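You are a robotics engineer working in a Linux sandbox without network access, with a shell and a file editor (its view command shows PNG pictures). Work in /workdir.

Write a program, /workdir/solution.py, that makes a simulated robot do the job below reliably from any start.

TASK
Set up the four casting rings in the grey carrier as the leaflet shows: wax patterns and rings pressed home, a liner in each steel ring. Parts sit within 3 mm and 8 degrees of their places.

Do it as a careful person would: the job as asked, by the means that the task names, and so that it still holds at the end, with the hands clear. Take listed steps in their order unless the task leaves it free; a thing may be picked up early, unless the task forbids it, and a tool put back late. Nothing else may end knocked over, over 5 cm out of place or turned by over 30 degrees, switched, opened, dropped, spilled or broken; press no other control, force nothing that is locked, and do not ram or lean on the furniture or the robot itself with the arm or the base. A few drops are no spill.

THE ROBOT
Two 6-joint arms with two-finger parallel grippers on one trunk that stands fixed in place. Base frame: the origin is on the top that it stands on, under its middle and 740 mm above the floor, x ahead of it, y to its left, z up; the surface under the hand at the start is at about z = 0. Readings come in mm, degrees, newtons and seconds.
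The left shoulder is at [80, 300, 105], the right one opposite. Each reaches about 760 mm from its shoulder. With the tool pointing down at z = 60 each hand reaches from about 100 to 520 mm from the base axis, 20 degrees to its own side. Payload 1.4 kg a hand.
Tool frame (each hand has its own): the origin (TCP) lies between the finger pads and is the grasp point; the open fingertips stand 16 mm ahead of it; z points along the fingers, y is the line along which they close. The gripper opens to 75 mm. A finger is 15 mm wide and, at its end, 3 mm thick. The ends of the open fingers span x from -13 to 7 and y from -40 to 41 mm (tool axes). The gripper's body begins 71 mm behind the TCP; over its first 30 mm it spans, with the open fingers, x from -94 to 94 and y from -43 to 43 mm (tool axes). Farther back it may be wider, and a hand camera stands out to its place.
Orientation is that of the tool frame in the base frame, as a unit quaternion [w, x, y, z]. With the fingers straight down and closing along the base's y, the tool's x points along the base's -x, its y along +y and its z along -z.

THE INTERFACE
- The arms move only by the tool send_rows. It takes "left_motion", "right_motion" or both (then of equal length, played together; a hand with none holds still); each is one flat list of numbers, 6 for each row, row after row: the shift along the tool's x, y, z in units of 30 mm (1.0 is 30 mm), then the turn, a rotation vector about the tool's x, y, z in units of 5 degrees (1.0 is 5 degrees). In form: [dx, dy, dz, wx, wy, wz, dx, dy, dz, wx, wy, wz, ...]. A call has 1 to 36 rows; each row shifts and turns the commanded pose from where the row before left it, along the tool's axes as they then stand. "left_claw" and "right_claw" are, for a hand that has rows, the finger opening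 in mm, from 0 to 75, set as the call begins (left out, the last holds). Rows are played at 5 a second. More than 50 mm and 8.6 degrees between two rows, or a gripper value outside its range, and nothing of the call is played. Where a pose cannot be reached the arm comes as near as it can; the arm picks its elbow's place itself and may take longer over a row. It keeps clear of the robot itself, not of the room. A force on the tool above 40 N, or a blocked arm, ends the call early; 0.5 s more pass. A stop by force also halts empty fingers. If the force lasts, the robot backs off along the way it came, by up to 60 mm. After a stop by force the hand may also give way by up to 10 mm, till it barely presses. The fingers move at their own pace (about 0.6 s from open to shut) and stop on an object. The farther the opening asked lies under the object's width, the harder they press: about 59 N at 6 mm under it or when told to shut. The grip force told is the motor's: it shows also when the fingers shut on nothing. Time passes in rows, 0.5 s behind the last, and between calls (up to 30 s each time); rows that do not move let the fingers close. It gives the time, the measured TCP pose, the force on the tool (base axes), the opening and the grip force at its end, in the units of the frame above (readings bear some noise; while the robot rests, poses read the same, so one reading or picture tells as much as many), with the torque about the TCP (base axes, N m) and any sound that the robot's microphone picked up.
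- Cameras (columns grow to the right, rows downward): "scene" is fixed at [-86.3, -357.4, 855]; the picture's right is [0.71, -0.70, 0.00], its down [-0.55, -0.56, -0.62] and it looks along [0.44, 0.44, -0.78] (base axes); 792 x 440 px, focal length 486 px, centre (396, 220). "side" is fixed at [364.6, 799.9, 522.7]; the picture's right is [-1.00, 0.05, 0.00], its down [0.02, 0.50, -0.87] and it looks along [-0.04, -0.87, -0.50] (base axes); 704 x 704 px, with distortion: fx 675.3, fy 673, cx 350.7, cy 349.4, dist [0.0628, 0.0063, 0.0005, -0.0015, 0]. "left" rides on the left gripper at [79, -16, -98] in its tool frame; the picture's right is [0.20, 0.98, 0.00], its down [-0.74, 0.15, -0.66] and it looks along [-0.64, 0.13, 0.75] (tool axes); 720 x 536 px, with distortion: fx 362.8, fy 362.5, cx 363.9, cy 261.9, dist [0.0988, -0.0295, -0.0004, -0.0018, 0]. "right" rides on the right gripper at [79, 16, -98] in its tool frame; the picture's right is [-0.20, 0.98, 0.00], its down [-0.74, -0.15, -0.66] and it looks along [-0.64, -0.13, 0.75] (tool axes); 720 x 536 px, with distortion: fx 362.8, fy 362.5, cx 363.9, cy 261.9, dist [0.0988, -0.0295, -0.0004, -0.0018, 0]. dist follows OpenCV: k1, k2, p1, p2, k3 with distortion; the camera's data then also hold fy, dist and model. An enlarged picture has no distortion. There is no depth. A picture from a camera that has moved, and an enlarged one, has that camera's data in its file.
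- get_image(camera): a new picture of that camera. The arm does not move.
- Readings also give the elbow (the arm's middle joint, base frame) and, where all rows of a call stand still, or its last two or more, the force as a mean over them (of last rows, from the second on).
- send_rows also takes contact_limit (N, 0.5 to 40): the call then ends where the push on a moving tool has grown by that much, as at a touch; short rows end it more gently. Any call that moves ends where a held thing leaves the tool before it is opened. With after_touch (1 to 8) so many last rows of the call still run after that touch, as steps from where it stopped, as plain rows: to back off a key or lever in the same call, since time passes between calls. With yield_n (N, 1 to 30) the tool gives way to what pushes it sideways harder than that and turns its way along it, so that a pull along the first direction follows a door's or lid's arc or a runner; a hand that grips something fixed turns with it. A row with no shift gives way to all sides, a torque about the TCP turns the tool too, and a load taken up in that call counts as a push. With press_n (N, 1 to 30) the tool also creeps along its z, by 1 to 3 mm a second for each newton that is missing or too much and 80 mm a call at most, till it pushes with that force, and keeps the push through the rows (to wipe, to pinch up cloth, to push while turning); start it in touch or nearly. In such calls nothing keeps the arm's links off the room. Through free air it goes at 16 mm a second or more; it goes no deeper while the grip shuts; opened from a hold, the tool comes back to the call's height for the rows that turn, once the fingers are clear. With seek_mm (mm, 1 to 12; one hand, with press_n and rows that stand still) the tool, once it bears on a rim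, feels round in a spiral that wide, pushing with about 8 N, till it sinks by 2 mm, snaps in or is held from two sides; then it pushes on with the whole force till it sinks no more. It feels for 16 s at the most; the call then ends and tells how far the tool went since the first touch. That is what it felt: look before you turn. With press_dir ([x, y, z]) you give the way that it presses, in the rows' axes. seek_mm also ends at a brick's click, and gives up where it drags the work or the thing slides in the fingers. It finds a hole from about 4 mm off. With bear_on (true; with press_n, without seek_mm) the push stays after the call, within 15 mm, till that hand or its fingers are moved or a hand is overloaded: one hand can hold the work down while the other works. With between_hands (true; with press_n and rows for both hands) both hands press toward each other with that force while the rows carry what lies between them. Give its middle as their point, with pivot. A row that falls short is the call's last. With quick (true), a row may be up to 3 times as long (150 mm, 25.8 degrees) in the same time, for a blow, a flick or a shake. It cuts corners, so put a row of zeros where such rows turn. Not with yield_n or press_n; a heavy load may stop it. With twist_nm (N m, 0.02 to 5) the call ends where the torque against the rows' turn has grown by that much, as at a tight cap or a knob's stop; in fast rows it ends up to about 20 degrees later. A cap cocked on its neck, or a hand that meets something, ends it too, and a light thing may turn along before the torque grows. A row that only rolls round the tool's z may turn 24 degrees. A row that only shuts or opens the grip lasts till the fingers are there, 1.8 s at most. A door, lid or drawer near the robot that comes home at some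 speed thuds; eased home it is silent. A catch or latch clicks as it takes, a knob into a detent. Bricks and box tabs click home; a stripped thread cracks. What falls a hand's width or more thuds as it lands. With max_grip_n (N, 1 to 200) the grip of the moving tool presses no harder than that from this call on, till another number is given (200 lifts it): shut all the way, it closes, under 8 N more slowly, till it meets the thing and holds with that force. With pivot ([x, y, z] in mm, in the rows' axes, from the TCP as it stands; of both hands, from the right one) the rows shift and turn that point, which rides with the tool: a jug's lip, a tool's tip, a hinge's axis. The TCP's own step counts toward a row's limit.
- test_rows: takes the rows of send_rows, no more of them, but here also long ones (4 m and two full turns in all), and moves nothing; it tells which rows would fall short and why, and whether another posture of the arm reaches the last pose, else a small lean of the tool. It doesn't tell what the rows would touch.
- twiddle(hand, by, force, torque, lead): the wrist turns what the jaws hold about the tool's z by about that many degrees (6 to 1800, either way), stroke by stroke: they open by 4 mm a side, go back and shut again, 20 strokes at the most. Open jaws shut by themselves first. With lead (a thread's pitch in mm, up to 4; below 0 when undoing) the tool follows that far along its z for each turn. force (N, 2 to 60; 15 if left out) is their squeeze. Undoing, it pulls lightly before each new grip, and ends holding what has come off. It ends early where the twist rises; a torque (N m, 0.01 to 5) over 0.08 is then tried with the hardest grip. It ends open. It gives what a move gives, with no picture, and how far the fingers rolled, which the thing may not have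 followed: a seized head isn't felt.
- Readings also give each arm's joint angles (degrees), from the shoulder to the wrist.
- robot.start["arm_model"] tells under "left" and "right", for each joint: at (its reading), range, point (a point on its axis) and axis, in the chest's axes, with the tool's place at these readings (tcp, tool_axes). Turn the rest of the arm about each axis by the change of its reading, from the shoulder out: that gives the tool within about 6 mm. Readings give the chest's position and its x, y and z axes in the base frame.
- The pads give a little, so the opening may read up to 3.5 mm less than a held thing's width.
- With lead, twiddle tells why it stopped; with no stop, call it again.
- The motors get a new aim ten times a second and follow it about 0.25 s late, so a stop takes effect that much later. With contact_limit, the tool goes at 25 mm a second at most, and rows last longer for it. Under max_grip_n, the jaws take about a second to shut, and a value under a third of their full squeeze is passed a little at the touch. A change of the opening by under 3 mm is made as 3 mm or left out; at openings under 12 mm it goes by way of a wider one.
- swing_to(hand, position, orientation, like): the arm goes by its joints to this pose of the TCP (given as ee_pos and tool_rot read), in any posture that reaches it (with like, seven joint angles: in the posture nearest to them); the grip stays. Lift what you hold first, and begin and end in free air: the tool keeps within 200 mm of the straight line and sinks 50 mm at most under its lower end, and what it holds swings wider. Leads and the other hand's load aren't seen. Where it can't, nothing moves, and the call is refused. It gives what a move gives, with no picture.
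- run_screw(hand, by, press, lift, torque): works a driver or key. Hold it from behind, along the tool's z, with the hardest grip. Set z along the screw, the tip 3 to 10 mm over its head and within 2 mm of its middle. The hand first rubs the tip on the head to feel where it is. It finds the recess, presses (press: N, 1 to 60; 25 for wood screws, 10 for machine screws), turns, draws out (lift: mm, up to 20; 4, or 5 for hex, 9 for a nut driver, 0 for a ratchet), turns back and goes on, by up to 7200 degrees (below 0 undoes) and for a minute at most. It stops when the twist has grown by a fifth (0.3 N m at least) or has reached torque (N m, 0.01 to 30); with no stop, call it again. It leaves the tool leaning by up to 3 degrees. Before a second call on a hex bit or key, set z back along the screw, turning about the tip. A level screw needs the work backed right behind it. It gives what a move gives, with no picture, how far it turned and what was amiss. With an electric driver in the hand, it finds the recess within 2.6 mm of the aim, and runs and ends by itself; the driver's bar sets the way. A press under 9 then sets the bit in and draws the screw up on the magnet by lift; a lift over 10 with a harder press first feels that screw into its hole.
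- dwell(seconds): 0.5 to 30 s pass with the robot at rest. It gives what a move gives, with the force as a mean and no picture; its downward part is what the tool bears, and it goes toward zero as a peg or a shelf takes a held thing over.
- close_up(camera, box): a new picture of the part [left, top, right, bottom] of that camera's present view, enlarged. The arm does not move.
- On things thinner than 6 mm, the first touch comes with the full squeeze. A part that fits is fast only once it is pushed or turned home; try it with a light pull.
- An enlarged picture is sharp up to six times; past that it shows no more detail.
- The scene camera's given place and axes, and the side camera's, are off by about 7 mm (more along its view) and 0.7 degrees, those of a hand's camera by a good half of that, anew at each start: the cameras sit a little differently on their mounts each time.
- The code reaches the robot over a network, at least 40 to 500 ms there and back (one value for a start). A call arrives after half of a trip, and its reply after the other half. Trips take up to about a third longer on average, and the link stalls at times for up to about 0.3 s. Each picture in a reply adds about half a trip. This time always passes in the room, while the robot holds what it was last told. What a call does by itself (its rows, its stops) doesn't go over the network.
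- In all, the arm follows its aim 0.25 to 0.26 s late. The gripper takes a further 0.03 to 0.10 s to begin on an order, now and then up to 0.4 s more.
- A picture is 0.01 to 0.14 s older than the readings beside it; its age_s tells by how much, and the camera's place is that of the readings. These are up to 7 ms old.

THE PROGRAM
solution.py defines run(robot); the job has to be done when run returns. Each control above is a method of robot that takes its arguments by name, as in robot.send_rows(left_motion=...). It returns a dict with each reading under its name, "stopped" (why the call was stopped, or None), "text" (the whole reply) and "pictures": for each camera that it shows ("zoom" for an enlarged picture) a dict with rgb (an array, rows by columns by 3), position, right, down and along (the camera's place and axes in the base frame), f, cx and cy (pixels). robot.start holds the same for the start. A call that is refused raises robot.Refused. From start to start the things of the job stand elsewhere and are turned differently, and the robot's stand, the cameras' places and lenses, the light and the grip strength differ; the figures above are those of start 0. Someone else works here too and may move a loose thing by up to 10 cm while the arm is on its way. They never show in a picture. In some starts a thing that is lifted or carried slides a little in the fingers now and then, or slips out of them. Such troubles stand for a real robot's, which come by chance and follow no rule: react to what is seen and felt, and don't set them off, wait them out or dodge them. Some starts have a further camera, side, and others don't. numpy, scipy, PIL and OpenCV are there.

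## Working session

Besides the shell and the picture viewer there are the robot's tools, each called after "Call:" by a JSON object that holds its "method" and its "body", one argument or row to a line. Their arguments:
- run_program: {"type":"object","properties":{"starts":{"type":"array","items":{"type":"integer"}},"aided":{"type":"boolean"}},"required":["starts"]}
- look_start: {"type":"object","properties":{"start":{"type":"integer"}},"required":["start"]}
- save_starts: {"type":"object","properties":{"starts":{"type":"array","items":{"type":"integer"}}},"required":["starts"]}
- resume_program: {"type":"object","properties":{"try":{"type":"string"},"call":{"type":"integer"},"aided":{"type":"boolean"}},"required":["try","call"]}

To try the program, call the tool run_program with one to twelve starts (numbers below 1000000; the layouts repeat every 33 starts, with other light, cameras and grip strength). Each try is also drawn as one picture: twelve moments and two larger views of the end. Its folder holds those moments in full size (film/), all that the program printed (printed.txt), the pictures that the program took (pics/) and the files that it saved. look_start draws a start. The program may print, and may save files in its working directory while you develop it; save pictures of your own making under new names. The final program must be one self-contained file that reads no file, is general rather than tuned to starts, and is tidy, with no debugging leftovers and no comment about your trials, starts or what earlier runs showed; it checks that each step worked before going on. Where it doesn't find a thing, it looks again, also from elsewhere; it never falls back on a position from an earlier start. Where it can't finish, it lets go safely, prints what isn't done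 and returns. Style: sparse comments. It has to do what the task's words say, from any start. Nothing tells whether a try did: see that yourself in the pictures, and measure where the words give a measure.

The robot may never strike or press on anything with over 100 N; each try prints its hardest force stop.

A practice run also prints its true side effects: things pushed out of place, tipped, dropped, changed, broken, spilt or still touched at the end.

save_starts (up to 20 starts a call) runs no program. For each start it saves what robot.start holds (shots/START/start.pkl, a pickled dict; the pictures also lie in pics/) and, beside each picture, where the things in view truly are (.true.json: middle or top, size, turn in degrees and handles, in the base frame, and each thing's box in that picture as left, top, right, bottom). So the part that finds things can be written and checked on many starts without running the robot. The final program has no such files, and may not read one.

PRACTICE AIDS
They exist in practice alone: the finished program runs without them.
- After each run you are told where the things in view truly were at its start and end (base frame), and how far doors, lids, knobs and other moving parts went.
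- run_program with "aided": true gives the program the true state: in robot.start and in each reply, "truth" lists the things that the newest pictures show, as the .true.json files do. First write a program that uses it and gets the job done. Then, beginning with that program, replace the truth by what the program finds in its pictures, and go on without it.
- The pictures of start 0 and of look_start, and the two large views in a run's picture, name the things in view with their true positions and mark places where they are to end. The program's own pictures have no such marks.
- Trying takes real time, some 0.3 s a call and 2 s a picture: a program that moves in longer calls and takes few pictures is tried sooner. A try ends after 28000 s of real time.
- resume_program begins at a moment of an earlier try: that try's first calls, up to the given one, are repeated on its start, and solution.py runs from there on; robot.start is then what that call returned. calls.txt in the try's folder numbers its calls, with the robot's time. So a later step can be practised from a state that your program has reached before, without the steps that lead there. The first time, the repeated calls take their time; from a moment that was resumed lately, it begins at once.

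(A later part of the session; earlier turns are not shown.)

```bash
cd /workdir; ls runs; cut -c1-1500 runs/004*/printed.txt
```

```text
003_start2
004_start0
/workdir/runs/004_start0 ['.link', 'solution.py', 'printed.txt', 'pics']
0.5459537506103516 clock: 1.0
left_ee_pos: [404.8, 291.7, 156.4]
left_tool_rot: [0.023, -0.002, 1.0, -0.012]
left_ft_force: [-4.6, 0.0, -1.9]
left_torque: [-0.01, -0.13, 0.0]
left_width: 75.0
left_grip_force: 0.0
left_joint angles: [0.6, 25.0, 0.0, 66.4, 86.0, 88.7, 0.9]
left_elbow: [191.0, 299.1, 343.9]
left hand out of reach, approached as far as the arm can: row 2 (row 2: joint 4 at its end (1 is at the shoulder); short by 21.0 mm and 0.0 degrees)
right_ee_pos: [399.0, -291.9, 122.8]
right_tool_rot: [-0.003, 0.005, 1.0, 0.011]
right_ft_force: [0.6, 0.1, -0.2]
right_torque: [0.01, -0.02, 0.0]
right_width: 75.0
right_grip_force: 0.0
right_joint angles: [0.6, 25.2, 0.0, 74.2, 80.9, 88.7, 1.2]
right_elbow: [193.0, -298.9, 344.2]
left joints allow a turn about the tool's z of: [120.0, -120.0]
chest position: [0.0, -0.0, 105.1]
chest axes: [[1.0, 0.0, 0.0], [0.0, 1.0, 0.0], [0.0, 0.0, 1.0]] ['stopped', 'text', 'clock', 'left_ee_pos', 'left_tool_rot', 'left_ft_force', 'left_torque', 'left_width', 'left_grip_force', 'left_joint angles', 'left_elbow', 'left hand out of reach, approached as far as the arm can', 'right_ee_pos', 'right_tool_rot', 'right_ft_force', 'right_torque', 'right_width', 'right_grip_force', 'right_joint angles', 'right_elbow', "left joints allow a turn about the tool's z of", 'chest position', 'chest axes', 'truth', 'pictures'] []
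{'stopped': None, 'clock': 1.0, 'left_ee_pos': [404.8, 291.7, 156.4], 'left_tool_rot': [0.023, -0.002, 1.0, -0.012], 'left_ft_force': [-4.6, 0.0, -1.9], 'left_torque': [-0.01, -0.13, 0.0], 'left_width': 75.0, 'left_grip_force': 0.0, 'left_joint angles': [0.6, 25.0, 0.0, 66.4, 86.0, 88.7, 0.9], 'left_elbow': [191.0, 299.1, 343.9], 'left hand out of reach, approached as far as the arm can': 'row 2 (row 2: joint 4 at its end (1 is at the shoulder); short by 21.0 mm and 0.0 degrees)', 'right_ee_pos': [399.0, -291.9, 122.8], 'right_tool_rot': [-0.003, 0.005, 1.0, 0.011], 'right_ft_force': [0.6, 0.1, -0.2], 'right_torque': [0.01, -0.02, 0.0], 'right_width': 75.0, 'right_grip_force': 0.0, 'right_joint angles': [0.6, 25.2, 0.0, 74.2, 80.9, 88.7, 1.2], 'right_elbow': [193.0, -298.9, 344.2], "left joints allow a turn about the tool's z of": [120.0, -120.0], 'chest position': [0.0, -0.0, 105.1], 'chest axes': [[1.0, 0.0, 0.0], [0.0, 1.0, 0.0], [0.0, 0.0, 1.0]], 'truth': [{'name': 'ring carrier', 'centre': [255.0, 19.0, 7.0], 'size': [150.0, 146.0, 14.0], 'yaw': -95.0, 'tilt': 0, 'foot_top_z': [0.0, 14.0]}, {'name': 'red sprue base', 'centre': [139.0, 183.0, 11.0], 'size': [43.0, 43.0, 22.0], 'yaw': 15.0, 'tilt': 0, 'foot_top_z': [0.0, 22.0]}, {'name': 'small ring liner', 'centre': [411.0, -13.0, 25.0], 'size': [29.0, 29.0, 50.0], 'yaw': -34.0, 'tilt': 0, 'foot_top_z': [0.0, 50.0]}, {'name': 'green sprue base', 'centre': [348.0, 161.0, 11.0], 'size': [49.0, 49.0, 22.0], 'yaw': -32.0, 'ti
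0.49247097969055176 2.0 [402.6, 291.8, 156.6] [0.018, -0.002, 1.0, -0.012] [0.6, 25.0, 0.0, 66.4, 86.5, 88.7, 0.9] [-5.2, -1.2, -2.5]
0.4708065986633301 2.9 [402.6, 291.8, 156.6] [0.018, -0.002, 1.0, -0.012] [0.6, 25.0, 0.0, 66.4, 86.5, 88.7, 0.9] [-4.3, -0.1, -2.4]
0.4457716941833496 3.9 [402.6, 291.8, 156.6] [0.018, -0.002, 1.0, -0.012] [0.6, 25.0, 0.0, 66.4, 86.5, 88.7, 0.9] [-4.2, 0.3, -3.1]
0 1 4.7 [402.6, 291.7, 156.6] [0.6, 25.0, 0.0, 66.4, 86.5, 88.7, 0.9] [-1.5, -0.5, 0.1]
0 1 5.5 [402.6, 291.7, 156.6] [0.6, 25.0, 0.0, 66.4, 86.5, 88.7, 0.9] [-1.8, -0.1, -0.7]
0 1 6.2 [402.6, 291.7, 156.6] [0.7, 24.9, 0.0, 66.5, 86.4, 88.7, 0.9] [2.0, 0.3, -0.1]
0 1 7.0 [402.2, 291.7, 156.1] [0.7, 24.9, 0.0, 66.6, 86.4, 88.7, 0.9] [4.1, -0.5, 2.1]
0 1 7.8 [400.5, 291.5, 154.2] [0.7, 24.9, 0.0, 67.2, 86.4, 88.7, 0.9] [5.6, -1.1, 2.7]
0 1 8.5 [398.8, 291.7, 152.7] [0.7, 24.8, 0.0, 67.7, 86.4, 88.7, 0.9] [5.6, -0.4, 2.4]
0 1 9.3 [398.7, 291.7, 152.6] [0.7, 24.8, 0.0, 67.7, 86.4, 88.7, 0.9] [5.7, -0.2, 3.2]
0 1 10.1 [396.6, 291.6, 150.5] [0.7, 24.8, 0.0, 68.3, 86.3, 88.7, 0.9] [7.5, -0.3, 2.1]
0 1 10.9 [395.8, 291.5, 149.5] [0.7, 24.8, 0.0, 68.7, 86.3, 88.7, 0.9] [7.8, -0.5, 3.3]
0 1 11.6 [395.1, 291.7, 148.8] [0.7, 24.8, 0.0, 68.9, 86.3, 88.7, 0.9] [7.7, -0.8, 3.3]
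0 1 12.4 [392.9, 291.5, 147.3] [0.7, 24.6, 0.0, 69.5, 86.3, 88.7, 0.9] [9.2, -0.8, 2.6]
0 1 13.2 [392.5, 291.7, 148.5] [0.7, 24.4, 0.0, 69.6, 86.3, 88.7, 0.9] [8.5, -0.7, 2.6]
0 -1 14.0 [391.7, 291.8, 147.9] [0.6, 24.3, 0.0, 69.8, 86.3, 88.7, 0.9] [6.0, -0.5, 1.2]
0 -1 14.8 [391.6, 291.8, 147.9] [0.6, 24.4, 0.0, 69.8, 86.3, 88.7, 0.9] [3.6, -0.3, 0.6]
0 -1 15.5 [391.7, 291.5, 147.9] [0.7, 24.4, 0.0, 69.8, 86.3, 88.7, 0.9] [4.0, 0.4, 0.3]
0 -1 16.3 [391.6, 291.4, 148.0] [0.7, 24.4, 0.0, 69.7, 86.4, 88.7, 0.9] [-0.4, -0.2, -0.9]
0 -1 17.1 [391.7, 291.6, 148.0] [0.7, 24.4, 0.0, 69.7, 86.4, 88.7, 0.9] [-0.2, 0.2, -1.2]
0 -1 17.9 [391.9, 291.8, 148.3] [0.6, 24.4, 0.0, 69.6, 86.4, 88.7, 0.9] [-3.1, -0.6, -3.0]
0 -1 18.6 [393.5, 291.4, 149.9] [0.7, 24.4, 0.0, 69.1, 86.4, 88.7, 0.9] [-3.0, -0.4, -3.2]
0 -1 19.4 [395.2, 291.6, 151.9] [0.7, 24.4, 0.0, 68.5, 86.5, 88.7, 0.9] [-4.2, -0.1, -3.7]
0 -1 20.2 [396.0, 291.8, 152.8] [0.6, 24.5, 0.0, 68.3, 86.5, 88.7, 0.9] [-4.4, -0.6, -4.4]
0 -1 20.9 [397.3, 291.3, 153.9] [0.7, 24.5, 0.0, 67.9, 86.5, 88.7, 0.9] [-5.4, 0.3, -3.6]
0 -1 21.7 [397.8, 291.5, 154.3] [0.7, 24.5, 0.0, 67.7, 86.5, 88.7, 0.9] [-7.0, -0.2, -3.6]
0 -1 22.5 [399.1, 291.5, 155.7] [0.6, 24.5, 0.0, 67.4, 86.5, 88.7, 0.9] [-6.4, -0.6, -4.2]
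1 1 23.2 [399.7, 292.0, 156.4] [0.6, 24.5, 0.0, 67.2, 86.5, 88.7, 0.9] [-7.2, 0.3, -3.7]
1 1 24.0 [399.8, 292.2, 156.4] [0.6, 24.5, 0.0, 67.2, 86.5, 88.7, 0.9] [-5.8, -0.6, -4.1]
1 1 24.8 [399.8, 292.3, 156.5] [0.5, 24.5, 0.0, 67.2, 86.5, 88.7, 0.9] [-5.6, -1.2, -3.2]
1 1 25.6 [399.9, 292.5, 156.5] [0.5, 24.5, 0.0, 67.1, 86.5, 88.7, 0.9] [-8.2, -0.2, -3.4]
1 1 26.5 [399.7, 292.8, 156.5] [0.4, 24.5, 0.0, 67.1, 86.5, 88.7, 0.9] [-6.7, -0.9, -3.6]
1 1 27.5 [399.9, 294.3, 156.7] [0.2, 24.6, 0.0, 67.1, 86.6, 88.7, 0.7] [-6.5, -1.2, -3.8]
1 1 28.3 [399.9, 296.0, 156.5] [0.0, 24.6, 0.0, 67.1, 86.6, 88.7, 0.5] [-6.7, -0.2, -4.1]
1 1 29.0 [400.0, 296.1, 156.5] [0.0, 24.6, 0.0, 67.0, 86.6, 88.7, 0.4] [-7.7, -1.4, -4.5]
1 1 29.8 [400.2, 297.7, 156.6] [-0.3, 24.6, 0.0, 67.0, 86.5, 88.7, 0.2] [-6.1, -1.7, -3.1]
1 1 30.6 [400.2, 298.4, 156.6] [-0.4, 24.6, 0.0, 67.0, 86.5, 88.7, 0.0] [-4.5, -1.1, -2.7]
1 1 31.3 [400.4, 299.5, 156.5] [-0.5, 24.6, 0.0, 67.0, 86.5, 88.7, -0.1] [-5.6, -1.5, -3.6]
1 1 32.1 [400.1, 300.2, 156.6] [-0.7, 24.6, 0.0, 67.0, 86.6, 88.7, -0.2] [-6.8, -1.0, -3.4]
1 -1 32.9 [400.2, 300.3, 156.6] [-0.7, 24.6, 0.0, 67.0, 86.6, 88.7, -0.2] [-5.9, -0.9, -5.0]
1 -1 33.7 [400.4, 300.2, 156.9] [-0.7, 24.6, 0.0, 66.9, 86.6, 88.7, -0.2] [-7.4, -1.3, -3.7]
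1 -1 34.4 [400.6, 299.9, 156.9] [-0.6, 24.6, 0.0, 66.9, 86.6, 88.7, -0.2] [-5.0, 0.0, -3.2]
1 -1 35.2 [400.7, 299.8, 157.0] [-0.6, 24.6, 0.0, 66.9, 86.6, 88.7, -0.2] [-6.0, -0.5, -3.4]
1 -1 36.0 [400.7, 299.7, 157.1] [-0.6, 24.6, 0.0, 66.9, 86.6, 88.7, -0.2] [-5.3, 0.1, -3.2]
1 -1 36.8 [400.8, 298.8, 157.2] [-0.4, 24.6, 0.0, 66.8, 86.6, 88.7, -0.2] [-5.9, 0.1, -3.0]
1 -1 37.5 [400.8, 298.5, 157.2] [-0.4, 24.6, 0.0, 66.8, 86.6, 88.7, -0.2] [-6.7, 0.8, -2.8]
1 -1 38.3 [400.8, 298.4, 157.2] [-0.4, 24.6, 0.0, 66.8, 86.6, 88.7, -0.2] [-4.0, 1.0, -3.2]
1 -1 39.1 [400.8, 298.1, 157.1] [-0.3, 24.7, 0.0, 66.8, 86.6, 88.7, -0.2] [-8.0, 1.1, -3.9]
1 -1 39.9 [401.0, 298.0, 157.1] [-0.3, 24.7, 0.0, 66.8, 86.6, 88.7, -0.1] [-5.4, 1.0, -3.2]
1 -1 40.6 [400.9, 296.9, 157.3] [-0.1, 24.7, 0.0, 66.8, 86.6, 88.7, -0.1] [-3.6, 1.7, -2.2]
1 -1 41.4 [400.9, 296.4, 157.3] [0.0, 24.7, 0.0, 66.7, 86.6, 88.7, 0.0] [-7.2, 0.8, -3.4]
2 1 42.2 [400.8, 296.1, 157.2] [0.0, 24.7, 0.0, 66.7, 86.6, 88.7, 0.0] [-6.1, 0.8, -3.9]
2 1 42.9 [400.9, 296.0, 157.2] [0.0, 24.7, 0.0, 66.7, 86.6, 88.7, 0.0] [-5.8, 0.7, -3.2]
2 1 43.7 [400.2, 296.1, 157.4] [0.0, 24.7, 0.0, 66.7, 86.8, 88.7, 0.0] [-6.6, 1.5, -5.2]
2 1 44.5 [400.5, 296.0, 157.4] [0.0, 24.7, 0.0, 66.7, 86.7, 88.7, 0.0] [-2.6, 0.4, -1.3]
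2 1 45.2 [400.3, 295.3, 157.6] [0.1, 24.7, 0.0, 66.7, 86.7, 88.7, 0.0] [-3.4, 0.7, -1.7]
2 1 46.0 [400.3, 295.3, 157.6] [0.1, 24.7, 0.0, 66.7, 86.8, 88.7, 0.0] [-2.8, 0.8, -2.0]
2 1 46.8 [400.4, 295.2, 157.6] [0.1, 24.6, 0.0, 66.7, 86.7, 88.7, 0.2] [-1.5, 0.6, -1.6]
2 1 47.6 [400.3, 295.1, 157.7] [0.1, 24.7, 0.0, 66.7, 86.8, 88.7, 0.2] [-2.6, 0.1, -2.9]
2 1 48.3 [400.3, 295.0, 157.7] [0.2, 24.7, 0.0, 66.7, 86.8, 88.7, 0.2] [-3.3, 2.1, -2.7]
2 1 49.1 [400.1, 295.0, 157.8] [0.2, 24.7, 0.0, 66.6, 86.8, 88.7, 0.2] [-3.7, 0.5, -3.4]
2 1 49.9 [400.1, 294.9, 157.9] [0.2, 24.7, 0.0, 66.6, 86.9, 88.7, 0.2] [-3.9, 0.6, -2.6]
2 1 50.7 [400.2, 294.9, 157.9] [0.2, 24.7, 0.0, 66.6, 86.9, 88.7, 0.3] [-3.4, 1.3, -3.0]
2 -1 51.5 [400.2, 294.8, 158.0] [0.2, 24.7, 0.0, 66.6, 86.9, 88.7, 0.3] [-4.7, 1.3, -3.6]
2 -1 52.2 [400.5, 294.8, 157.9] [0.2, 24.6, 0.0, 66.6, 86.8, 88.7, 0.3] [0.2, 0.6, -0.6]
2 -1 53.0 [400.6, 294.8, 157.9] [0.2, 24.6, 0.0, 66.6, 86.7, 88.7, 0.3] [1.1, 1.0, 0.8]
2 -1 53.8 [400.8, 294.7, 157.9] [0.2, 24.6, 0.0, 66.7, 86.7, 88.7, 0.3] [3.1, 1.3, 2.0]
2 -1 54.6 [400.8, 294.7, 157.8] [0.2, 24.6, 0.0, 66.7, 86.7, 88.7, 0.3] [3.8, 1.5, 2.3]
2 -1 55.4 [400.8, 294.6, 157.8] [0.2, 24.6, 0.0, 66.7, 86.7, 88.7, 0.3] [3.0, 1.2, 1.8]
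2 -1 56.2 [398.9, 294.5, 155.4] [0.2, 24.6, 0.0, 67.4, 86.6, 88.7, 0.3] [6.4, 0.7, 2.9]
2 -1 57.0 [396.8, 294.4, 153.2] [0.2, 24.6, 0.0, 68.0, 86.6, 88.7, 0.3] [5.5, 0.6, 3.1]
2 -1 57.8 [395.7, 294.6, 151.9] [0.2, 24.6, 0.0, 68.3, 86.6, 88.7, 0.3] [4.7, 0.9, 2.9]
2 -1 58.6 [394.4, 294.3, 150.4] [0.3, 24.5, 0.0, 68.8, 86.5, 88.7, 0.3] [6.4, 0.3, 3.9]
2 -1 59.3 [394.9, 294.2, 150.1] [0.3, 24.5, 0.0, 68.9, 86.3, 88.7, 0.3] [5.8, 1.3, 3.6]
2 -1 60.1 [394.4, 294.4, 148.2] [0.3, 24.5, 0.0, 69.4, 86.0, 88.7, 0.3] [6.4, 0.8, 2.9]
0.8572084903717041 taken ['stopped', 'text', 'taken', 'truth', 'pictures']
0.7812867164611816 2.44 times; it has an f, cx and cy of its own ['stopped', 'text', '2.44 times; it has an f, cx and cy of its own', 'truth', 'pictures'] {'position': array([316.4, 281.1, 245.6]), 'right': array([-0.2032,  0.9789, -0.0228]), 'down': array([0.7371, 0.1682, 0.6546]), 'along': array([ 0.6446,  0.1162, -0.7556]), 'f': 885.5, 'cx': 391.6, 'cy': 417.5, 'age_s': 0.049} (540, 720, 3)
{'stopped': None, 'text': 'left hand would fall short: row 1, 2, 3 (row 1: joint 4 at its end (1 is at the shoulder); short by 16.0 mm and 0.0 degrees; no clear posture reaches the last pose from here)', 'left hand would fall short': 'row 1, 2, 3 (row 1: joint 4 at its end (1 is at the shoulder); short by 16.0 mm and 0.0 degrees; no clear posture reaches the last pose from here)', 'truth': [{'name': 'ring carrier', 'centre': [255.0, 19.0, 7.0], 'size': [150.0, 146.0, 14.0], 'yaw': -95.0, 'tilt': 0, 'foot_top_z': [0.0, 14.0]}, {'name': 'red sprue base', 'centre': [139.0, 183.0, 11.0], 'size': [43.0, 43.0, 22.0], 'yaw': 15.0, 'tilt': 0, 'foot_top_z': [0.0, 22.0]}, {'name': 'small ring liner', 'centre': [411.0, -13.0, 25.0], 'size': [29.0, 29.0, 50.0], 'yaw': -34.0, 'tilt': 0, 'foot_top_z': [0.0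, 50.0]}, {'name': 'green sprue base', 'centre': [348.0, 161.0, 11.0], 'size': [49.0, 49.0, 22.0], 'yaw': -32.0, 'tilt': 0, 'foot_top_z': [0.0, 22.0]}, {'name': 'yellow sprue base', 'centre': [270.0, 302.0, 11.0], 'size': [54.0, 54.0, 22.0], 'yaw': 79.0, 'tilt': 0, 'foot_top_z': [0.0, 22.0]}, {'name': 'blue sprue base', 'centre': [249.0, 145.0, 11.0], 'size': [59.0, 59.0, 22.0], 'yaw': -90.0, 'tilt': 0, 'foot_top_z': [0.0, 22.0]}, {'name': 'large ring liner', 'centre': [410.0, -181.0, 25.0], 'size': [45.0, 45.0, 50.0], 'yaw': -113.0, 'tilt': 0, 'foot_top_z': [0.0, 50.0]}, {'name': 'red wax pattern', 'centre': [361.0, 310.0, 4.0], 'size': [9.0, 10.0, 36.0], 'yaw': -158.0, 'tilt': 87, 'foot
{'stopped': None, 'text': 'clock: 62.0\nleft_ee_pos: [394.5, 294.4, 148.1]\nleft_tool_rot: [0.001, 0.0, 1.0, -0.011]\nleft_ft_force: [5.7, 1.1, 3.6]\nleft_mean force: [5.71, 0.83, 2.78]\nleft_torque: [0.02, 0.11, 0.01]\nleft_width: 75.0\nleft_grip_force: 0.0\nleft_joint angles: [0.3, 24.5, 0.0, 69.4, 86.0, 88.7, 0.3]\nleft_elbow: [189.9, 299.1, 345.0]\nright_ee_pos: [398.9, -292.1, 122.7]\nright_tool_rot: [-0.003, 0.006, 1.0, 0.011]\nright_ft_force: [0.6, 0.0, -0.4]\nright_mean force: [0.03, 0.06, -0.01]\nright_torque: [-0.01, -0.01, -0.02]\nright_width: 75.0\nright_grip_force: 0.0\nright_joint angles: [0.5, 25.2, 0.0, 74.2, 80.9, 88.7, 1.2]\nright_elbow: [193.0, -298.9, 344.2]\nchest position: [0.0, -0.0, 105.1]\nchest axes: [[1.0, 0.0, 0.0], [0.0, 1.0, 0.0], [0.0, 0.0, 1.0]]', 'clock': 62.0, 'left_ee_pos': [394.5, 294.4, 148.1], 'left_tool_rot': [0.001, 0.0, 1.0, -0.011], 'left_ft_force': [5.7, 1.1, 3.6], 'left_mean force': [5.71, 0.83, 2.78], 'left_torque': [0.02, 0.11, 0.01], 'left_width': 75.0, 'left_grip_force': 0.0, 'left_joint angles': [0.3, 24.5, 0.0, 69.4, 86.0, 88.7, 0.3], 'left_elbow':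 [189.9, 299.1, 345.0], 'right_ee_pos': [398.9, -292.1, 122.7], 'right_tool_rot': [-0.003, 0.006, 1.0, 0.011], 'right_ft_force': [0.6, 0.0, -0.4], 'right_mean force': [0.03, 0.06, -0.01], 'right_torque': [-0.01, -0.01, -0.02], 'right_width': 75.0, 'right_grip_force': 0.0, 'right_joint angles': [0.5, 25.2, 0.0, 74.2, 80.9, 88.7, 1.2], 'right_elbow': [193.0, -298.9, 344.2], 'chest posi
[{'name': 'ring carrier', 'centre': [255.0, 19.0, 7.0], 'size': [150.0, 146.0, 14.0], 'yaw': -95.0, 'tilt': 0, 'foot_top_z': [0.0, 14.0]}, {'name': 'red sprue base', 'centre': [139.0, 183.0, 11.0], 'size': [43.0, 43.0, 22.0], 'yaw': 15.0, 'tilt': 0, 'foot_top_z': [0.0, 22.0]}, {'name': 'small ring liner', 'centre': [411.0, -13.0, 25.0], 'size': [29.0, 29.0, 50.0], 'yaw': -34.0, 'tilt': 0, 'foot_top_z': [0.0, 50.0]}, {'name': 'green sprue base', 'centre': [348.0, 161.0, 11.0], 'size': [49.0, 49.0, 22.0], 'yaw': -32.0, 'tilt': 0, 'foot_top_z': [0.0, 22.0]}, {'name': 'yellow sprue base', 'centre': [270.0, 302.0, 11.0], 'size': [54.0, 54.0, 22.0], 'yaw': 79.0, 'tilt': 0, 'foot_top_z': [0.0, 22.0]}, {'name': 'blue sprue base', 'centre': [249.0, 145.0, 11.0], 'size': [59.0, 59.0, 22.0], 'yaw': -90.0, 'tilt': 0, 'foot_top_z': [0.0, 22.0]}, {'name': 'large ring liner', 'centre': [410.0, -181.0, 25.0], 'size': [45.0, 45.0, 50.0], 'yaw': -113.0, 'tilt': 0, 'foot_top_z': [0.0, 50.0]}, {'name': 'red wax pattern', 'centre': [361.0, 310.0, 4.0], 'size': [9.0, 10.0, 36.0], 'yaw': -158.0, 'tilt': 87, 'foot_top_z': [-2.0, 10.0]}, {'name': 'small steel ring', 'centre': [183.0, -115.0, 17.0], 'size': [34.0, 34.0, 54.0], 'yaw': -75.0, 'tilt': 90, 'foot_top_z': [0.0, 34.0]}, {'name': 'green wax pattern', 'centre': [554.0, 286.0, 4.0], 'size': [20.0, 10.0, 36.0], 'yaw': 41.0, 'tilt': 87, 'foot_top_z': [-3.0, 11.0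]}, {'name': 'green silicone ring', 'centre': [385.0, -84.0, 20.0], 'size': [40.0, 40.
```

```bash
mkdir -p /workdir/dev; cd /workdir/dev; cat > k0.py <<'E'
import pickle,numpy as np
from scipy.spatial.transform import Rotation as Ro
np.set_printoptions(precision=3,suppress=True,linewidth=150)
# bring each arm model to zero joint angles
for s in (0,1,2,10,25):
  d=pickle.load(open(f'../shots/{s}/start.pkl','rb'))
  for h in ('left','right'):
    m=d['arm_model'][h]
    P=np.array(m['point']);A=np.array(m['axis']);q=np.radians(m['at']);t=np.array(m['tcp']);X=np.array(m['tool_axes']).T
    ref=np.radians([0,0,0,90,90,90,0])
    for j in (0,1,3,4,5,6):
        R=Ro.from_rotvec(A[j]/np.linalg.norm(A[j])*(ref[j]-q[j])).as_matrix()
        P[j+1:]=(P[j+1:]-P[j])@R.T+P[j];A[j+1:]=A[j+1:]@R.T;t=R@(t-P[j])+P[j];X=R@X
    print(s,h,P[[0,1,3,4,5,6]].round(1).tolist(),t.round(1),X.round(3).ravel(), d['chest position'])
    if s==0: print(A.round(3).tolist())
E
python3 k0.py
```

```text
0 left [[60.0, 300.0, -40.9], [80.0, 299.9, 0.0], [80.0, 300.0, 264.1], [325.0, 299.9, 324.0], [364.5, 300.0, 250.1], [325.0, 300.0, 214.8]] [281.  300.   83.8] [-1.  0.  0.  0.  1. -0. -0. -0. -1.] [0.0, -0.0, 105.1]
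[[0.0, 0.0, -1.0], [0.0, 1.0, 0.0], [0.0, 0.0, 0.0], [0.0, 1.0, 0.0], [0.0, 1.0, 0.0], [1.0, -0.0, 0.0], [-0.0, 0.0, 1.0]]
0 right [[60.0, -300.0, -40.9], [80.0, -300.0, -0.0], [80.0, -300.0, 264.0], [325.0, -300.0, 324.0], [364.4, -300.0, 250.0], [325.0, -300.0, 214.7]] [ 280.9 -300.    83.8] [-1.  0.  0.  0.  1.  0. -0. -0. -1.] [0.0, -0.0, 105.1]
[[0.0, 0.0, 1.0], [-0.0, 1.0, 0.0], [0.0, 0.0, 0.0], [-0.0, 1.0, -0.0], [-0.0, 1.0, -0.0], [-1.0, -0.0, -0.0], [0.0, 0.0, -1.0]]
1 left [[60.0, 300.0, -40.9], [80.0, 300.0, -0.0], [80.0, 300.0, 264.0], [325.0, 299.9, 324.0], [364.5, 300.0, 250.1], [325.0, 300.0, 214.7]] [281.  300.   83.8] [-1. -0. -0. -0.  1. -0.  0. -0. -1.] [-0.0, -0.0, 105.0]
1 right [[60.0, -300.0, -40.9], [80.0, -300.0, 0.0], [80.0, -300.0, 264.0], [325.0, -300.0, 324.0], [364.5, -300.0, 250.0], [325.0, -300.0, 214.7]] [ 280.9 -300.    83.7] [-1. -0. -0.  0.  1.  0.  0.  0. -1.] [-0.0, -0.0, 105.0]
2 left [[60.0, 300.0, -40.9], [80.0, 299.9, 0.0], [80.0, 299.9, 264.1], [325.0, 300.0, 324.0], [364.6, 300.0, 250.0], [325.0, 300.1, 214.7]] [281.  300.1  83.7] [-1. -0. -0. -0.  1.  0.  0.  0. -1.] [0.1, -0.0, 104.9]
2 right [[60.0, -300.0, -40.9], [80.0, -300.0, -0.0], [80.0, -300.0, 264.0], [325.0, -300.0, 324.0], [364.5, -300.0, 250.0], [325.0, -300.0, 214.7]] [ 281.  -300.    83.8] [-1.  0. -0.  0.  1. -0.  0. -0. -1.] [0.1, -0.0, 104.9]
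10 left [[60.0, 300.0, -40.9], [80.0, 300.0, 0.0], [80.0, 300.0, 264.1], [325.0, 300.0, 324.1], [364.5, 300.0, 250.1], [325.0, 300.0, 214.8]] [281.1 300.   83.8] [-1. -0.  0. -0.  1.  0. -0.  0. -1.] [-0.1, -0.0, 105.1]
10 right [[60.0, -300.0, -40.9], [80.0, -300.0, 0.0], [79.9, -300.0, 264.1], [325.0, -300.0, 324.1], [364.5, -300.0, 250.0], [324.9, -300.0, 214.8]] [ 281.  -300.    83.7] [-1. -0.  0. -0.  1. -0. -0. -0. -1.] [-0.1, -0.0, 105.1]
25 left [[60.0, 300.0, -40.9], [80.0, 300.0, -0.0], [80.0, 300.0, 264.1], [325.0, 300.0, 324.0], [364.5, 300.0, 250.1], [325.0, 299.9, 214.7]] [280.9 300.   83.8] [-1. -0. -0. -0.  1. -0.  0. -0. -1.] [0.1, -0.2, 105.0]
25 right [[60.0, -300.0, -40.9], [80.0, -300.0, -0.0], [80.0, -300.0, 264.0], [325.0, -300.0, 324.1], [364.5, -300.0, 250.0], [325.0, -300.0, 214.7]] [ 280.9 -300.    83.7] [-1. -0. -0. -0.  1. -0.  0. -0. -1.] [0.1, -0.2, 105.0]
```

```bash
cd /workdir/dev; cat > kin.py <<'E'
import numpy as np
from scipy.spatial.transform import Rotation as Ro

D = np.pi / 180
SIDE = {'left': 1, 'right': -1}
Q_LO = {'left': np.array([-173, -88, -88, -178, -88, -118]) * D, 'right': np.array([-148, -88, -88, -178, -88, -118]) * D}
Q_HI = {'left': np.array([148, 118, 85, -2, 88, 118]) * D, 'right': np.array([173, 118, 85, -2, 88, 118]) * D}
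DOWN = np.diag([-1., 1., -1.])
WRIST = np.array([-44., 0., -166.25])


def rx(a):
    c, s = np.cos(a), np.sin(a)
    return np.array([[1, 0, 0], [0, c, -s], [0, s, c]])


def ry(a):
    c, s = np.cos(a), np.sin(a)
    return np.array([[c, 0, s], [0, 1, 0], [-s, 0, c]])


def rz(a):
    c, s = np.cos(a), np.sin(a)
    return np.array([[c, -s, 0], [s, c, 0], [0, 0, 1]])


def pose(R, p):
    T = np.eye(4)
    T[:3, :3] = R
    T[:3, 3] = p
    return T


def inv(T):
    return pose(T[:3, :3].T, -T[:3, :3].T @ T[:3, 3])


def rotvec(R):
    return Ro.from_matrix(R).as_rotvec()


def rot(v):
    return Ro.from_rotvec(v).as_matrix()


def chain(hand, q):
    p = [np.array([60., 300. * SIDE[hand], 105.])]
    R = rz(q[0])
    ax = [np.array([0., 0., 1.])] + [R[:, 1]] * 3
    p.append(p[-1] + R @ [20., 0, 0])
    R = R @ ry(q[1])
    p.append(p[-1] + R @ [0, 0, 264.])
    R = R @ ry(q[2])
    p.append(p[-1] + R @ [245., 0, 60.])
    R = R @ ry(q[3])
    p += [p[-1] + R @ [0, 0, -74.]] * 2
    ax.append(R[:, 0])
    R = R @ rx(q[4])
    ax.append(R[:, 2])
    R = R @ rz(q[5]) @ DOWN
    return pose(R, p[-1] - R @ WRIST), np.array(p), np.array(ax)


def fk(hand, q):
    return chain(hand, q)[0]


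def jac(hand, q):
    T, p, ax = chain(hand, q)
    return np.vstack([np.cross(ax, T[:3, 3] - p).T, ax.T])


def ik(hand, T):
    w = T[:3, 3] + T[:3, :3] @ WRIST - [60., 300. * SIDE[hand], 105.]
    a1 = np.arctan2(w[1], w[0])
    M = rz(-a1) @ T[:3, :3] @ DOWN
    a5 = -np.arcsin(np.clip(M[1, 2], -1, 1))
    pitch = np.arctan2(M[0, 2], M[2, 2])
    a6 = np.arctan2(M[1, 0], M[1, 1])
    r = np.hypot(w[0], w[1]) - 20 + 74 * np.sin(pitch)
    z = w[2] + 74 * np.cos(pitch)
    l1, l2, d = 264., np.hypot(245., 60.), np.hypot(r, z)
    c = (d * d - l1 * l1 - l2 * l2) / (2 * l1 * l2)
    if abs(c) > 1:
        return None
    bend = np.arccos(c)
    a2 = np.arctan2(r, z) - np.arctan2(l2 * np.sin(bend), l1 + l2 * c)
    a3 = bend - np.arctan2(245., 60.)
    return np.array([a1, a2, a3, pitch - a2 - a3, a5, a6])


def margin(hand, q):
    return -1. if q is None else float(min((q - Q_LO[hand]).min(), (Q_HI[hand] - q).min()))


def joints(hand, reading):
    j, s = reading[hand + '_joint angles'], SIDE[hand]
    return np.array([-s * j[0], j[1], j[3] - 90, j[4] - 90, s * (j[5] - 90), s * j[6]]) * D


def read_pose(hand, reading):
    w, x, y, z = reading[hand + '_tool_rot']
    return pose(Ro.from_quat([x, y, z, w]).as_matrix(), reading[hand + '_ee_pos'])
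E
cat > t1.py <<'E'
from kin import *
import pickle
np.set_printoptions(precision=2,suppress=True,linewidth=150)
for s in (0,2,25,21):
  d=pickle.load(open(f'../shots/{s}/start.pkl','rb'))
  for h in SIDE:
    q=joints(h,d);T=read_pose(h,d)
    print(fk(h,q)[:3,3]-T[:3,3],(ik(h,T)-q)/D, (ik(h,fk(h,q))-q)/D)
    c=d['pictures'][h]
    C=pose(np.c_[c['right'],c['down'],c['along']],c['position'])
    X=inv(T)@C
    print('  cam',X[:3,3],np.round(X[:3,:3].T.ravel(),4).tolist())
E
python3 t1.py
cat > mot0.py <<'E'
import pickle, time
np.set_printoptions(precision=2,suppress=True,linewidth=170)
class Arm:
    def __init__(s,robot,hand):
        s.r=robot;s.h=hand;s.last=robot.start;s.cmd=read_pose(hand,robot.start);s.log=[]
    @property
    def T(s): return read_pose(s.h,s.last)
    @property
    def q(s): return ik(s.h,s.T)
    def swing(s,T):
        x,y,z,w=Ro.from_matrix(T[:3,:3]).as_quat()
        s.last=s.r.swing_to(hand=s.h,position=T[:3,3].tolist(),orientation=[w,x,y,z]);s.cmd=T.copy();return s.last
    def rows(s,Ts,claw=None,**kw):
        for i in range(0,len(Ts),36):
            m=[]
            for T in Ts[i:i+36]:
                X=inv(s.cmd)@T
                m+=list(X[:3,3]/30)+list(rotvec(X[:3,:3])/(5*D));s.cmd=T.copy()
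            k={s.h+'_motion':[float(v) for v in m]}
            if claw is not None:k[s.h+'_claw']=claw
            s.last=s.r.send_rows(**k,**kw)
            if s.last['stopped'] or 'reach' in s.last['text']: print('STOP',s.last['stopped'],[l for l in s.last['text'].split('\n') if 'reach' in l])
        return s.last
    def line(s,T,step=25,ang=6,hold=1,**kw):
        d=T[:3,3]-s.cmd[:3,3];w=rotvec(s.cmd[:3,:3].T@T[:3,:3])
        n=int(max(np.linalg.norm(d)/step,np.linalg.norm(w)/(ang*D)))+1
        Ts=[pose(s.cmd[:3,:3]@rot(w*i/n),s.cmd[:3,3]+d*i/n) for i in range(1,n+1)]+[T]*hold
        return s.rows(Ts,**kw)
    def jmove(s,T,hold=1,**kw):
        q0=ik(s.h,s.cmd);q1=ik(s.h,T)
        n=2
        while True:
            Ts=[fk(s.h,q0+(q1-q0)*i/n) for i in range(n+1)]
            X=[inv(a)@b for a,b in zip(Ts,Ts[1:])]
            if max(np.linalg.norm(x[:3,3]) for x in X)<35 and max(np.linalg.norm(rotvec(x[:3,:3])) for x in X)<8*D:break
            n+=1
        return s.rows(Ts[1:]+[T]*hold,**kw)
def tool(p,yaw=0,tilt=0,roll=0):
    # tilt>0: camera above (fingers point toward the camera's side)
    return pose(rz(yaw*D)@DOWN@ry(tilt*D)@rx(roll*D),np.array(p,float))
def proj(c,P):
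    v=(np.atleast_2d(P)-c['position'])@np.c_[c['right'],c['down'],c['along']]
    return np.c_[c['f']*v[:,0]/v[:,2]+c['cx'],c['f']*v[:,1]/v[:,2]+c['cy']]
E
cat > e.py <<'E'
def run(robot):
    L=Arm(robot,'left');side=robot.start['pictures']['side']
    out=[]
    def shot():
        T=L.T
        u=proj(side,T[:3,3]+T[:3,:3]@[-10,0,-80])[0]
        r=robot.close_up(camera='side',box=[int(u[0]-150),int(u[1]-150),int(u[0]+150),int(u[1]+150)])
        out.append((T,r['pictures']['zoom'],L.last['left_width']))
    for T,w in ((tool([330,350,120],0),75),(tool([330,350,120],0),0),(tool([330,350,120],90),75),(tool([330,350,120],90),0),(tool([330,350,120],-90),30),(tool([330,350,120],45),50)):
        t=time.time();r=L.swing(T);print(time.time()-t,r['clock'],L.T[:3,3],(L.q-ik('left',T))/D)
        r=L.rows([T]*5,claw=w);print(r['clock'],L.T[:3,3],(L.q-ik('left',T))/D,r['left_width'])
        shot()
        out.append((L.T,robot.get_image(camera='left')['pictures']['left'],r['left_width']))
    print(L.swing(tool([330,350,120],0))['text'])
    pickle.dump(out,open('out.pkl','wb'))
E
cat > mk.sh <<'E'
cat "$@" > /workdir/solution.py
E
sh mk.sh kin.py mot0.py e.py
```

```text
[-0.34 -0.1   0.05] [ 0.    0.   -0.   -0.07  0.05  0.05] [-0.  0.  0. -0.  0.  0.]
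  cam [ 77.91 -15.37 -97.51] [0.2017, 0.9795, 0.0007, -0.738, 0.1525, -0.6573, -0.6438, 0.132, 0.7536]
[-0.28 -0.44  0.29] [ 0.04  0.09 -0.06 -0.01  0.07 -0.02] [-0.  0. -0.  0.  0.  0.]
  cam [ 77.77  15.84 -98.3 ] [-0.2025, 0.9792, -0.0003, -0.7374, -0.1528, -0.658, -0.6445, -0.1329, 0.753]
[-0.12 -0.28 -0.19] [ 0.02  0.03 -0.1   0.02 -0.04  0.04] [-0. -0.  0. -0.  0.  0.]
  cam [ 78.19 -16.6  -97.65] [0.2029, 0.9792, -0.0024, -0.7385, 0.1514, -0.657, -0.643, 0.135, 0.7538]
[ 0.06 -0.01  0.26] [-0.01  0.1  -0.07  0.08  0.02 -0.02] [-0. -0.  0. -0.  0.  0.]
  cam [ 78.35  15.56 -98.15] [-0.2029, 0.9792, -0.0017, -0.7376, -0.154, -0.6574, -0.6439, -0.1321, 0.7536]
[-0.01  0.07  0.24] [-0.01 -0.04  0.12 -0.11  0.02  0.07] [ 0.  0. -0.  0. -0.  0.]
  cam [ 78.61 -15.25 -97.62] [0.2036, 0.9791, 0.0014, -0.7381, 0.1544, -0.6568, -0.6434, 0.1327, 0.7541]
[-0.19  0.17  0.02] [-0.05  0.02 -0.03 -0.02  0.06  0.07] [-0.  0. -0. -0. -0.  0.]
  cam [ 77.48  16.95 -98.05] [-0.2018, 0.9794, 0.0003, -0.7379, -0.1518, -0.6575, -0.644, -0.1329, 0.7535]
[ 0.14 -0.03  0.24] [-0.01 -0.08  0.17 -0.13  0.03 -0.03] [ 0.  0. -0. -0.  0. -0.]
  cam [ 77.9  -15.84 -97.69] [0.2035, 0.9792, -0.0002, -0.7397, 0.1535, -0.6551, -0.6413, 0.1335, 0.7555]
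[ 0.13 -0.11  0.33] [-0.01 -0.01  0.09 -0.05  0.05 -0.02] [ 0. -0.  0. -0.  0. -0.]
  cam [ 77.55  16.17 -98.33] [-0.2032, 0.9791, -0.0002, -0.7395, -0.1536, -0.6553, -0.6417, -0.1331, 0.7553]
```

Call:
{"method": "run_program", "body": {
  "starts": [0]
}}

```text
start 0: the program ran to its end; ended at 21 s after 25 calls; force stops 0; side effects: none; picture: runs/005_start0/film.png
truly, at the start (base frame, mm): ring carrier middle [255.0, 19.0, 7.0], turned -95.0 degrees; red sprue base middle [139.0, 183.0, 11.0], turned 15.0 degrees; small ring liner middle [411.0, -13.0, 25.0], turned -34.0 degrees; green sprue base middle [348.0, 161.0, 11.0], turned -32.0 degrees; yellow sprue base middle [270.0, 302.0, 11.0], turned 79.0 degrees; blue sprue base middle [249.0, 145.0, 11.0], turned -90.0 degrees; large ring liner middle [410.0, -181.0, 25.0], turned -113.0 degrees; red wax pattern middle [361.0, 310.0, 4.0], turned -158.0 degrees; small steel ring middle [183.0, -115.0, 17.0], turned -75.0 degrees; green wax pattern middle [554.0, 286.0, 4.0], turned 41.0 degrees; green silicone ring middle [385.0, -84.0, 20.0], turned 52.0 degrees; yellow wax pattern middle [409.0, 51.0, 6.0], turned -55.0 degrees; yellow silicone ring middle [207.0, -226.0, 27.0], turned -127.0 degrees; blue wax pattern middle [440.0, 285.0, 7.0], turned 82.0 degrees; large steel ring middle [403.0, -268.0, 27.0], turned -160.0 degrees; green post middle [442.0, -338.0, 53.0], turned -90.0 degrees
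truly, at the end (base frame, mm): ring carrier middle [255.0, 19.0, 7.0], turned -95.0 degrees; red sprue base middle [139.0, 183.0, 11.0], turned 15.0 degrees; small ring liner middle [411.0, -13.0, 25.0], turned -34.0 degrees; green sprue base middle [348.0, 161.0, 11.0], turned -32.0 degrees; yellow sprue base middle [270.0, 302.0, 11.0], turned 79.0 degrees; blue sprue base middle [249.0, 145.0, 11.0], turned -90.0 degrees; large ring liner middle [410.0, -181.0, 25.0], turned -113.0 degrees; red wax pattern middle [361.0, 310.0, 4.0], turned -158.0 degrees; small steel ring middle [183.0, -115.0, 17.0], turned -75.0 degrees; green wax pattern middle [554.0, 286.0, 4.0], turned 41.0 degrees; green silicone ring middle [385.0, -84.0, 20.0], turned 52.0 degrees; yellow wax pattern middle [409.0, 51.0, 6.0], turned -55.0 degrees; yellow silicone ring middle [207.0, -226.0, 27.0], turned -127.0 degrees; blue wax pattern middle [440.0, 285.0, 7.0], turned 82.0 degrees; large steel ring middle [403.0, -268.0, 27.0], turned -160.0 degrees; green post middle [442.0, -338.0, 53.0], turned -90.0 degrees
0.5642938613891602 1.0 [327.4 345.8 121.4] [-0.02  0.94 -1.12  1.94 -0.9   1.38]
2.6 [328.6 346.9 120.5] [ 0.08  0.81 -0.86  1.35 -0.96  0.59] 75.0
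0.4508850574493408 3.6 [328.5 346.9 120.4] [ 0.08  0.79 -0.81  1.33 -0.96  0.59]
5.7 [328.4 347.  120.3] [ 0.11  0.77 -0.76  1.3  -0.96  0.57] 0.0
0.665902853012085 7.2 [325.7 344.9 119.2] [-0.53  1.42 -1.03  1.65 -0.77 -4.59]
9.2 [328.9 345.4 118.7] [-0.38  1.33 -0.85  1.42 -0.79 -0.44] 74.9
0.38237667083740234 10.1 [328.8 345.5 118.7] [-0.36  1.32 -0.83  1.42 -0.79 -0.47]
12.1 [328.8 345.6 118.6] [-0.33  1.3  -0.79  1.4  -0.79 -0.33] 0.0
0.9648616313934326 14.1 [326.4 350.2 117.3] [ 0.63  1.38 -0.89  1.05 -0.9   3.82]
15.8 [328.5 350.1 117.2] [ 0.56  1.35 -0.85  1.05 -0.86  0.89] 30.0
0.8049321174621582 17.6 [321.3 346.5 121.3] [-0.33 -1.12  1.16  0.57 -0.86 -4.29]
19.3 [323.2 344.6 121.4] [-0.38 -1.1   1.1   0.59 -0.77 -0.83] 50.0
clock: 20.5
left_ee_pos: [323.0, 345.3, 120.8]
left_tool_rot: [-0.003, -0.037, 0.999, -0.008]
left_ft_force: [-6.0, 0.1, -1.2]
left_torque: [-0.07, 0.04, 0.02]
left_width: 50.0
left_grip_force: 0.0
left_joint angles: [-9.4, 8.8, 0.0, 96.1, 75.6, 89.2, -5.2]
left_elbow: [119.9, 309.9, 366.0]
right_ee_pos: [399.0, -292.0, 122.7]
right_tool_rot: [-0.003, 0.006, 1.0, 0.011]
right_ft_force: [-0.3, -0.6, -0.8]
right_torque: [0.03, -0.01, -0.02]
right_width: 75.0
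right_grip_force: 0.1
right_joint angles: [0.5, 25.2, 0.0, 74.2, 80.9, 88.7, 1.2]
right_elbow: [193.0, -298.9, 344.2]
chest position: [0.0, -0.0, 105.1]
chest axes: [[1.0, 0.0, 0.0], [0.0, 1.0, 0.0], [0.0, 0.0, 1.0]]
```

```bash
cd /workdir/dev; cat > v.py <<'E'
import numpy as np,cv2
from PIL import Image
def mont(ims,cols,name='/workdir/m1.png',scale=1):
    ims=[np.asarray(i) for i in ims]
    if scale!=1: ims=[cv2.resize(i,None,fx=scale,fy=scale,interpolation=cv2.INTER_AREA) for i in ims]
    H=max(i.shape[0] for i in ims);W=max(i.shape[1] for i in ims)
    o=np.zeros((H*((len(ims)+cols-1)//cols),W*cols,3),np.uint8)
    for k,i in enumerate(ims):
        if i.ndim==2:i=np.dstack([i]*3)
        o[k//cols*H:k//cols*H+i.shape[0],k%cols*W:k%cols*W+i.shape[1]]=i[...,:3]
    Image.fromarray(o).save(name)
def gam(i,g=0.5): return (255*(i/255.)**g).astype(np.uint8)
E
python3 -c "
from v import *
import pickle
o=pickle.load(open('../runs/005_start0/out.pkl','rb'))
mont([gam(x[1]['rgb']) for x in o[0::2]],3,scale=.9)
mont([gam(x[1]['rgb'],.7) for x in o[1::2]],3,'/workdir/m2.png',scale=.75)
"
```

```text
(no output)
```

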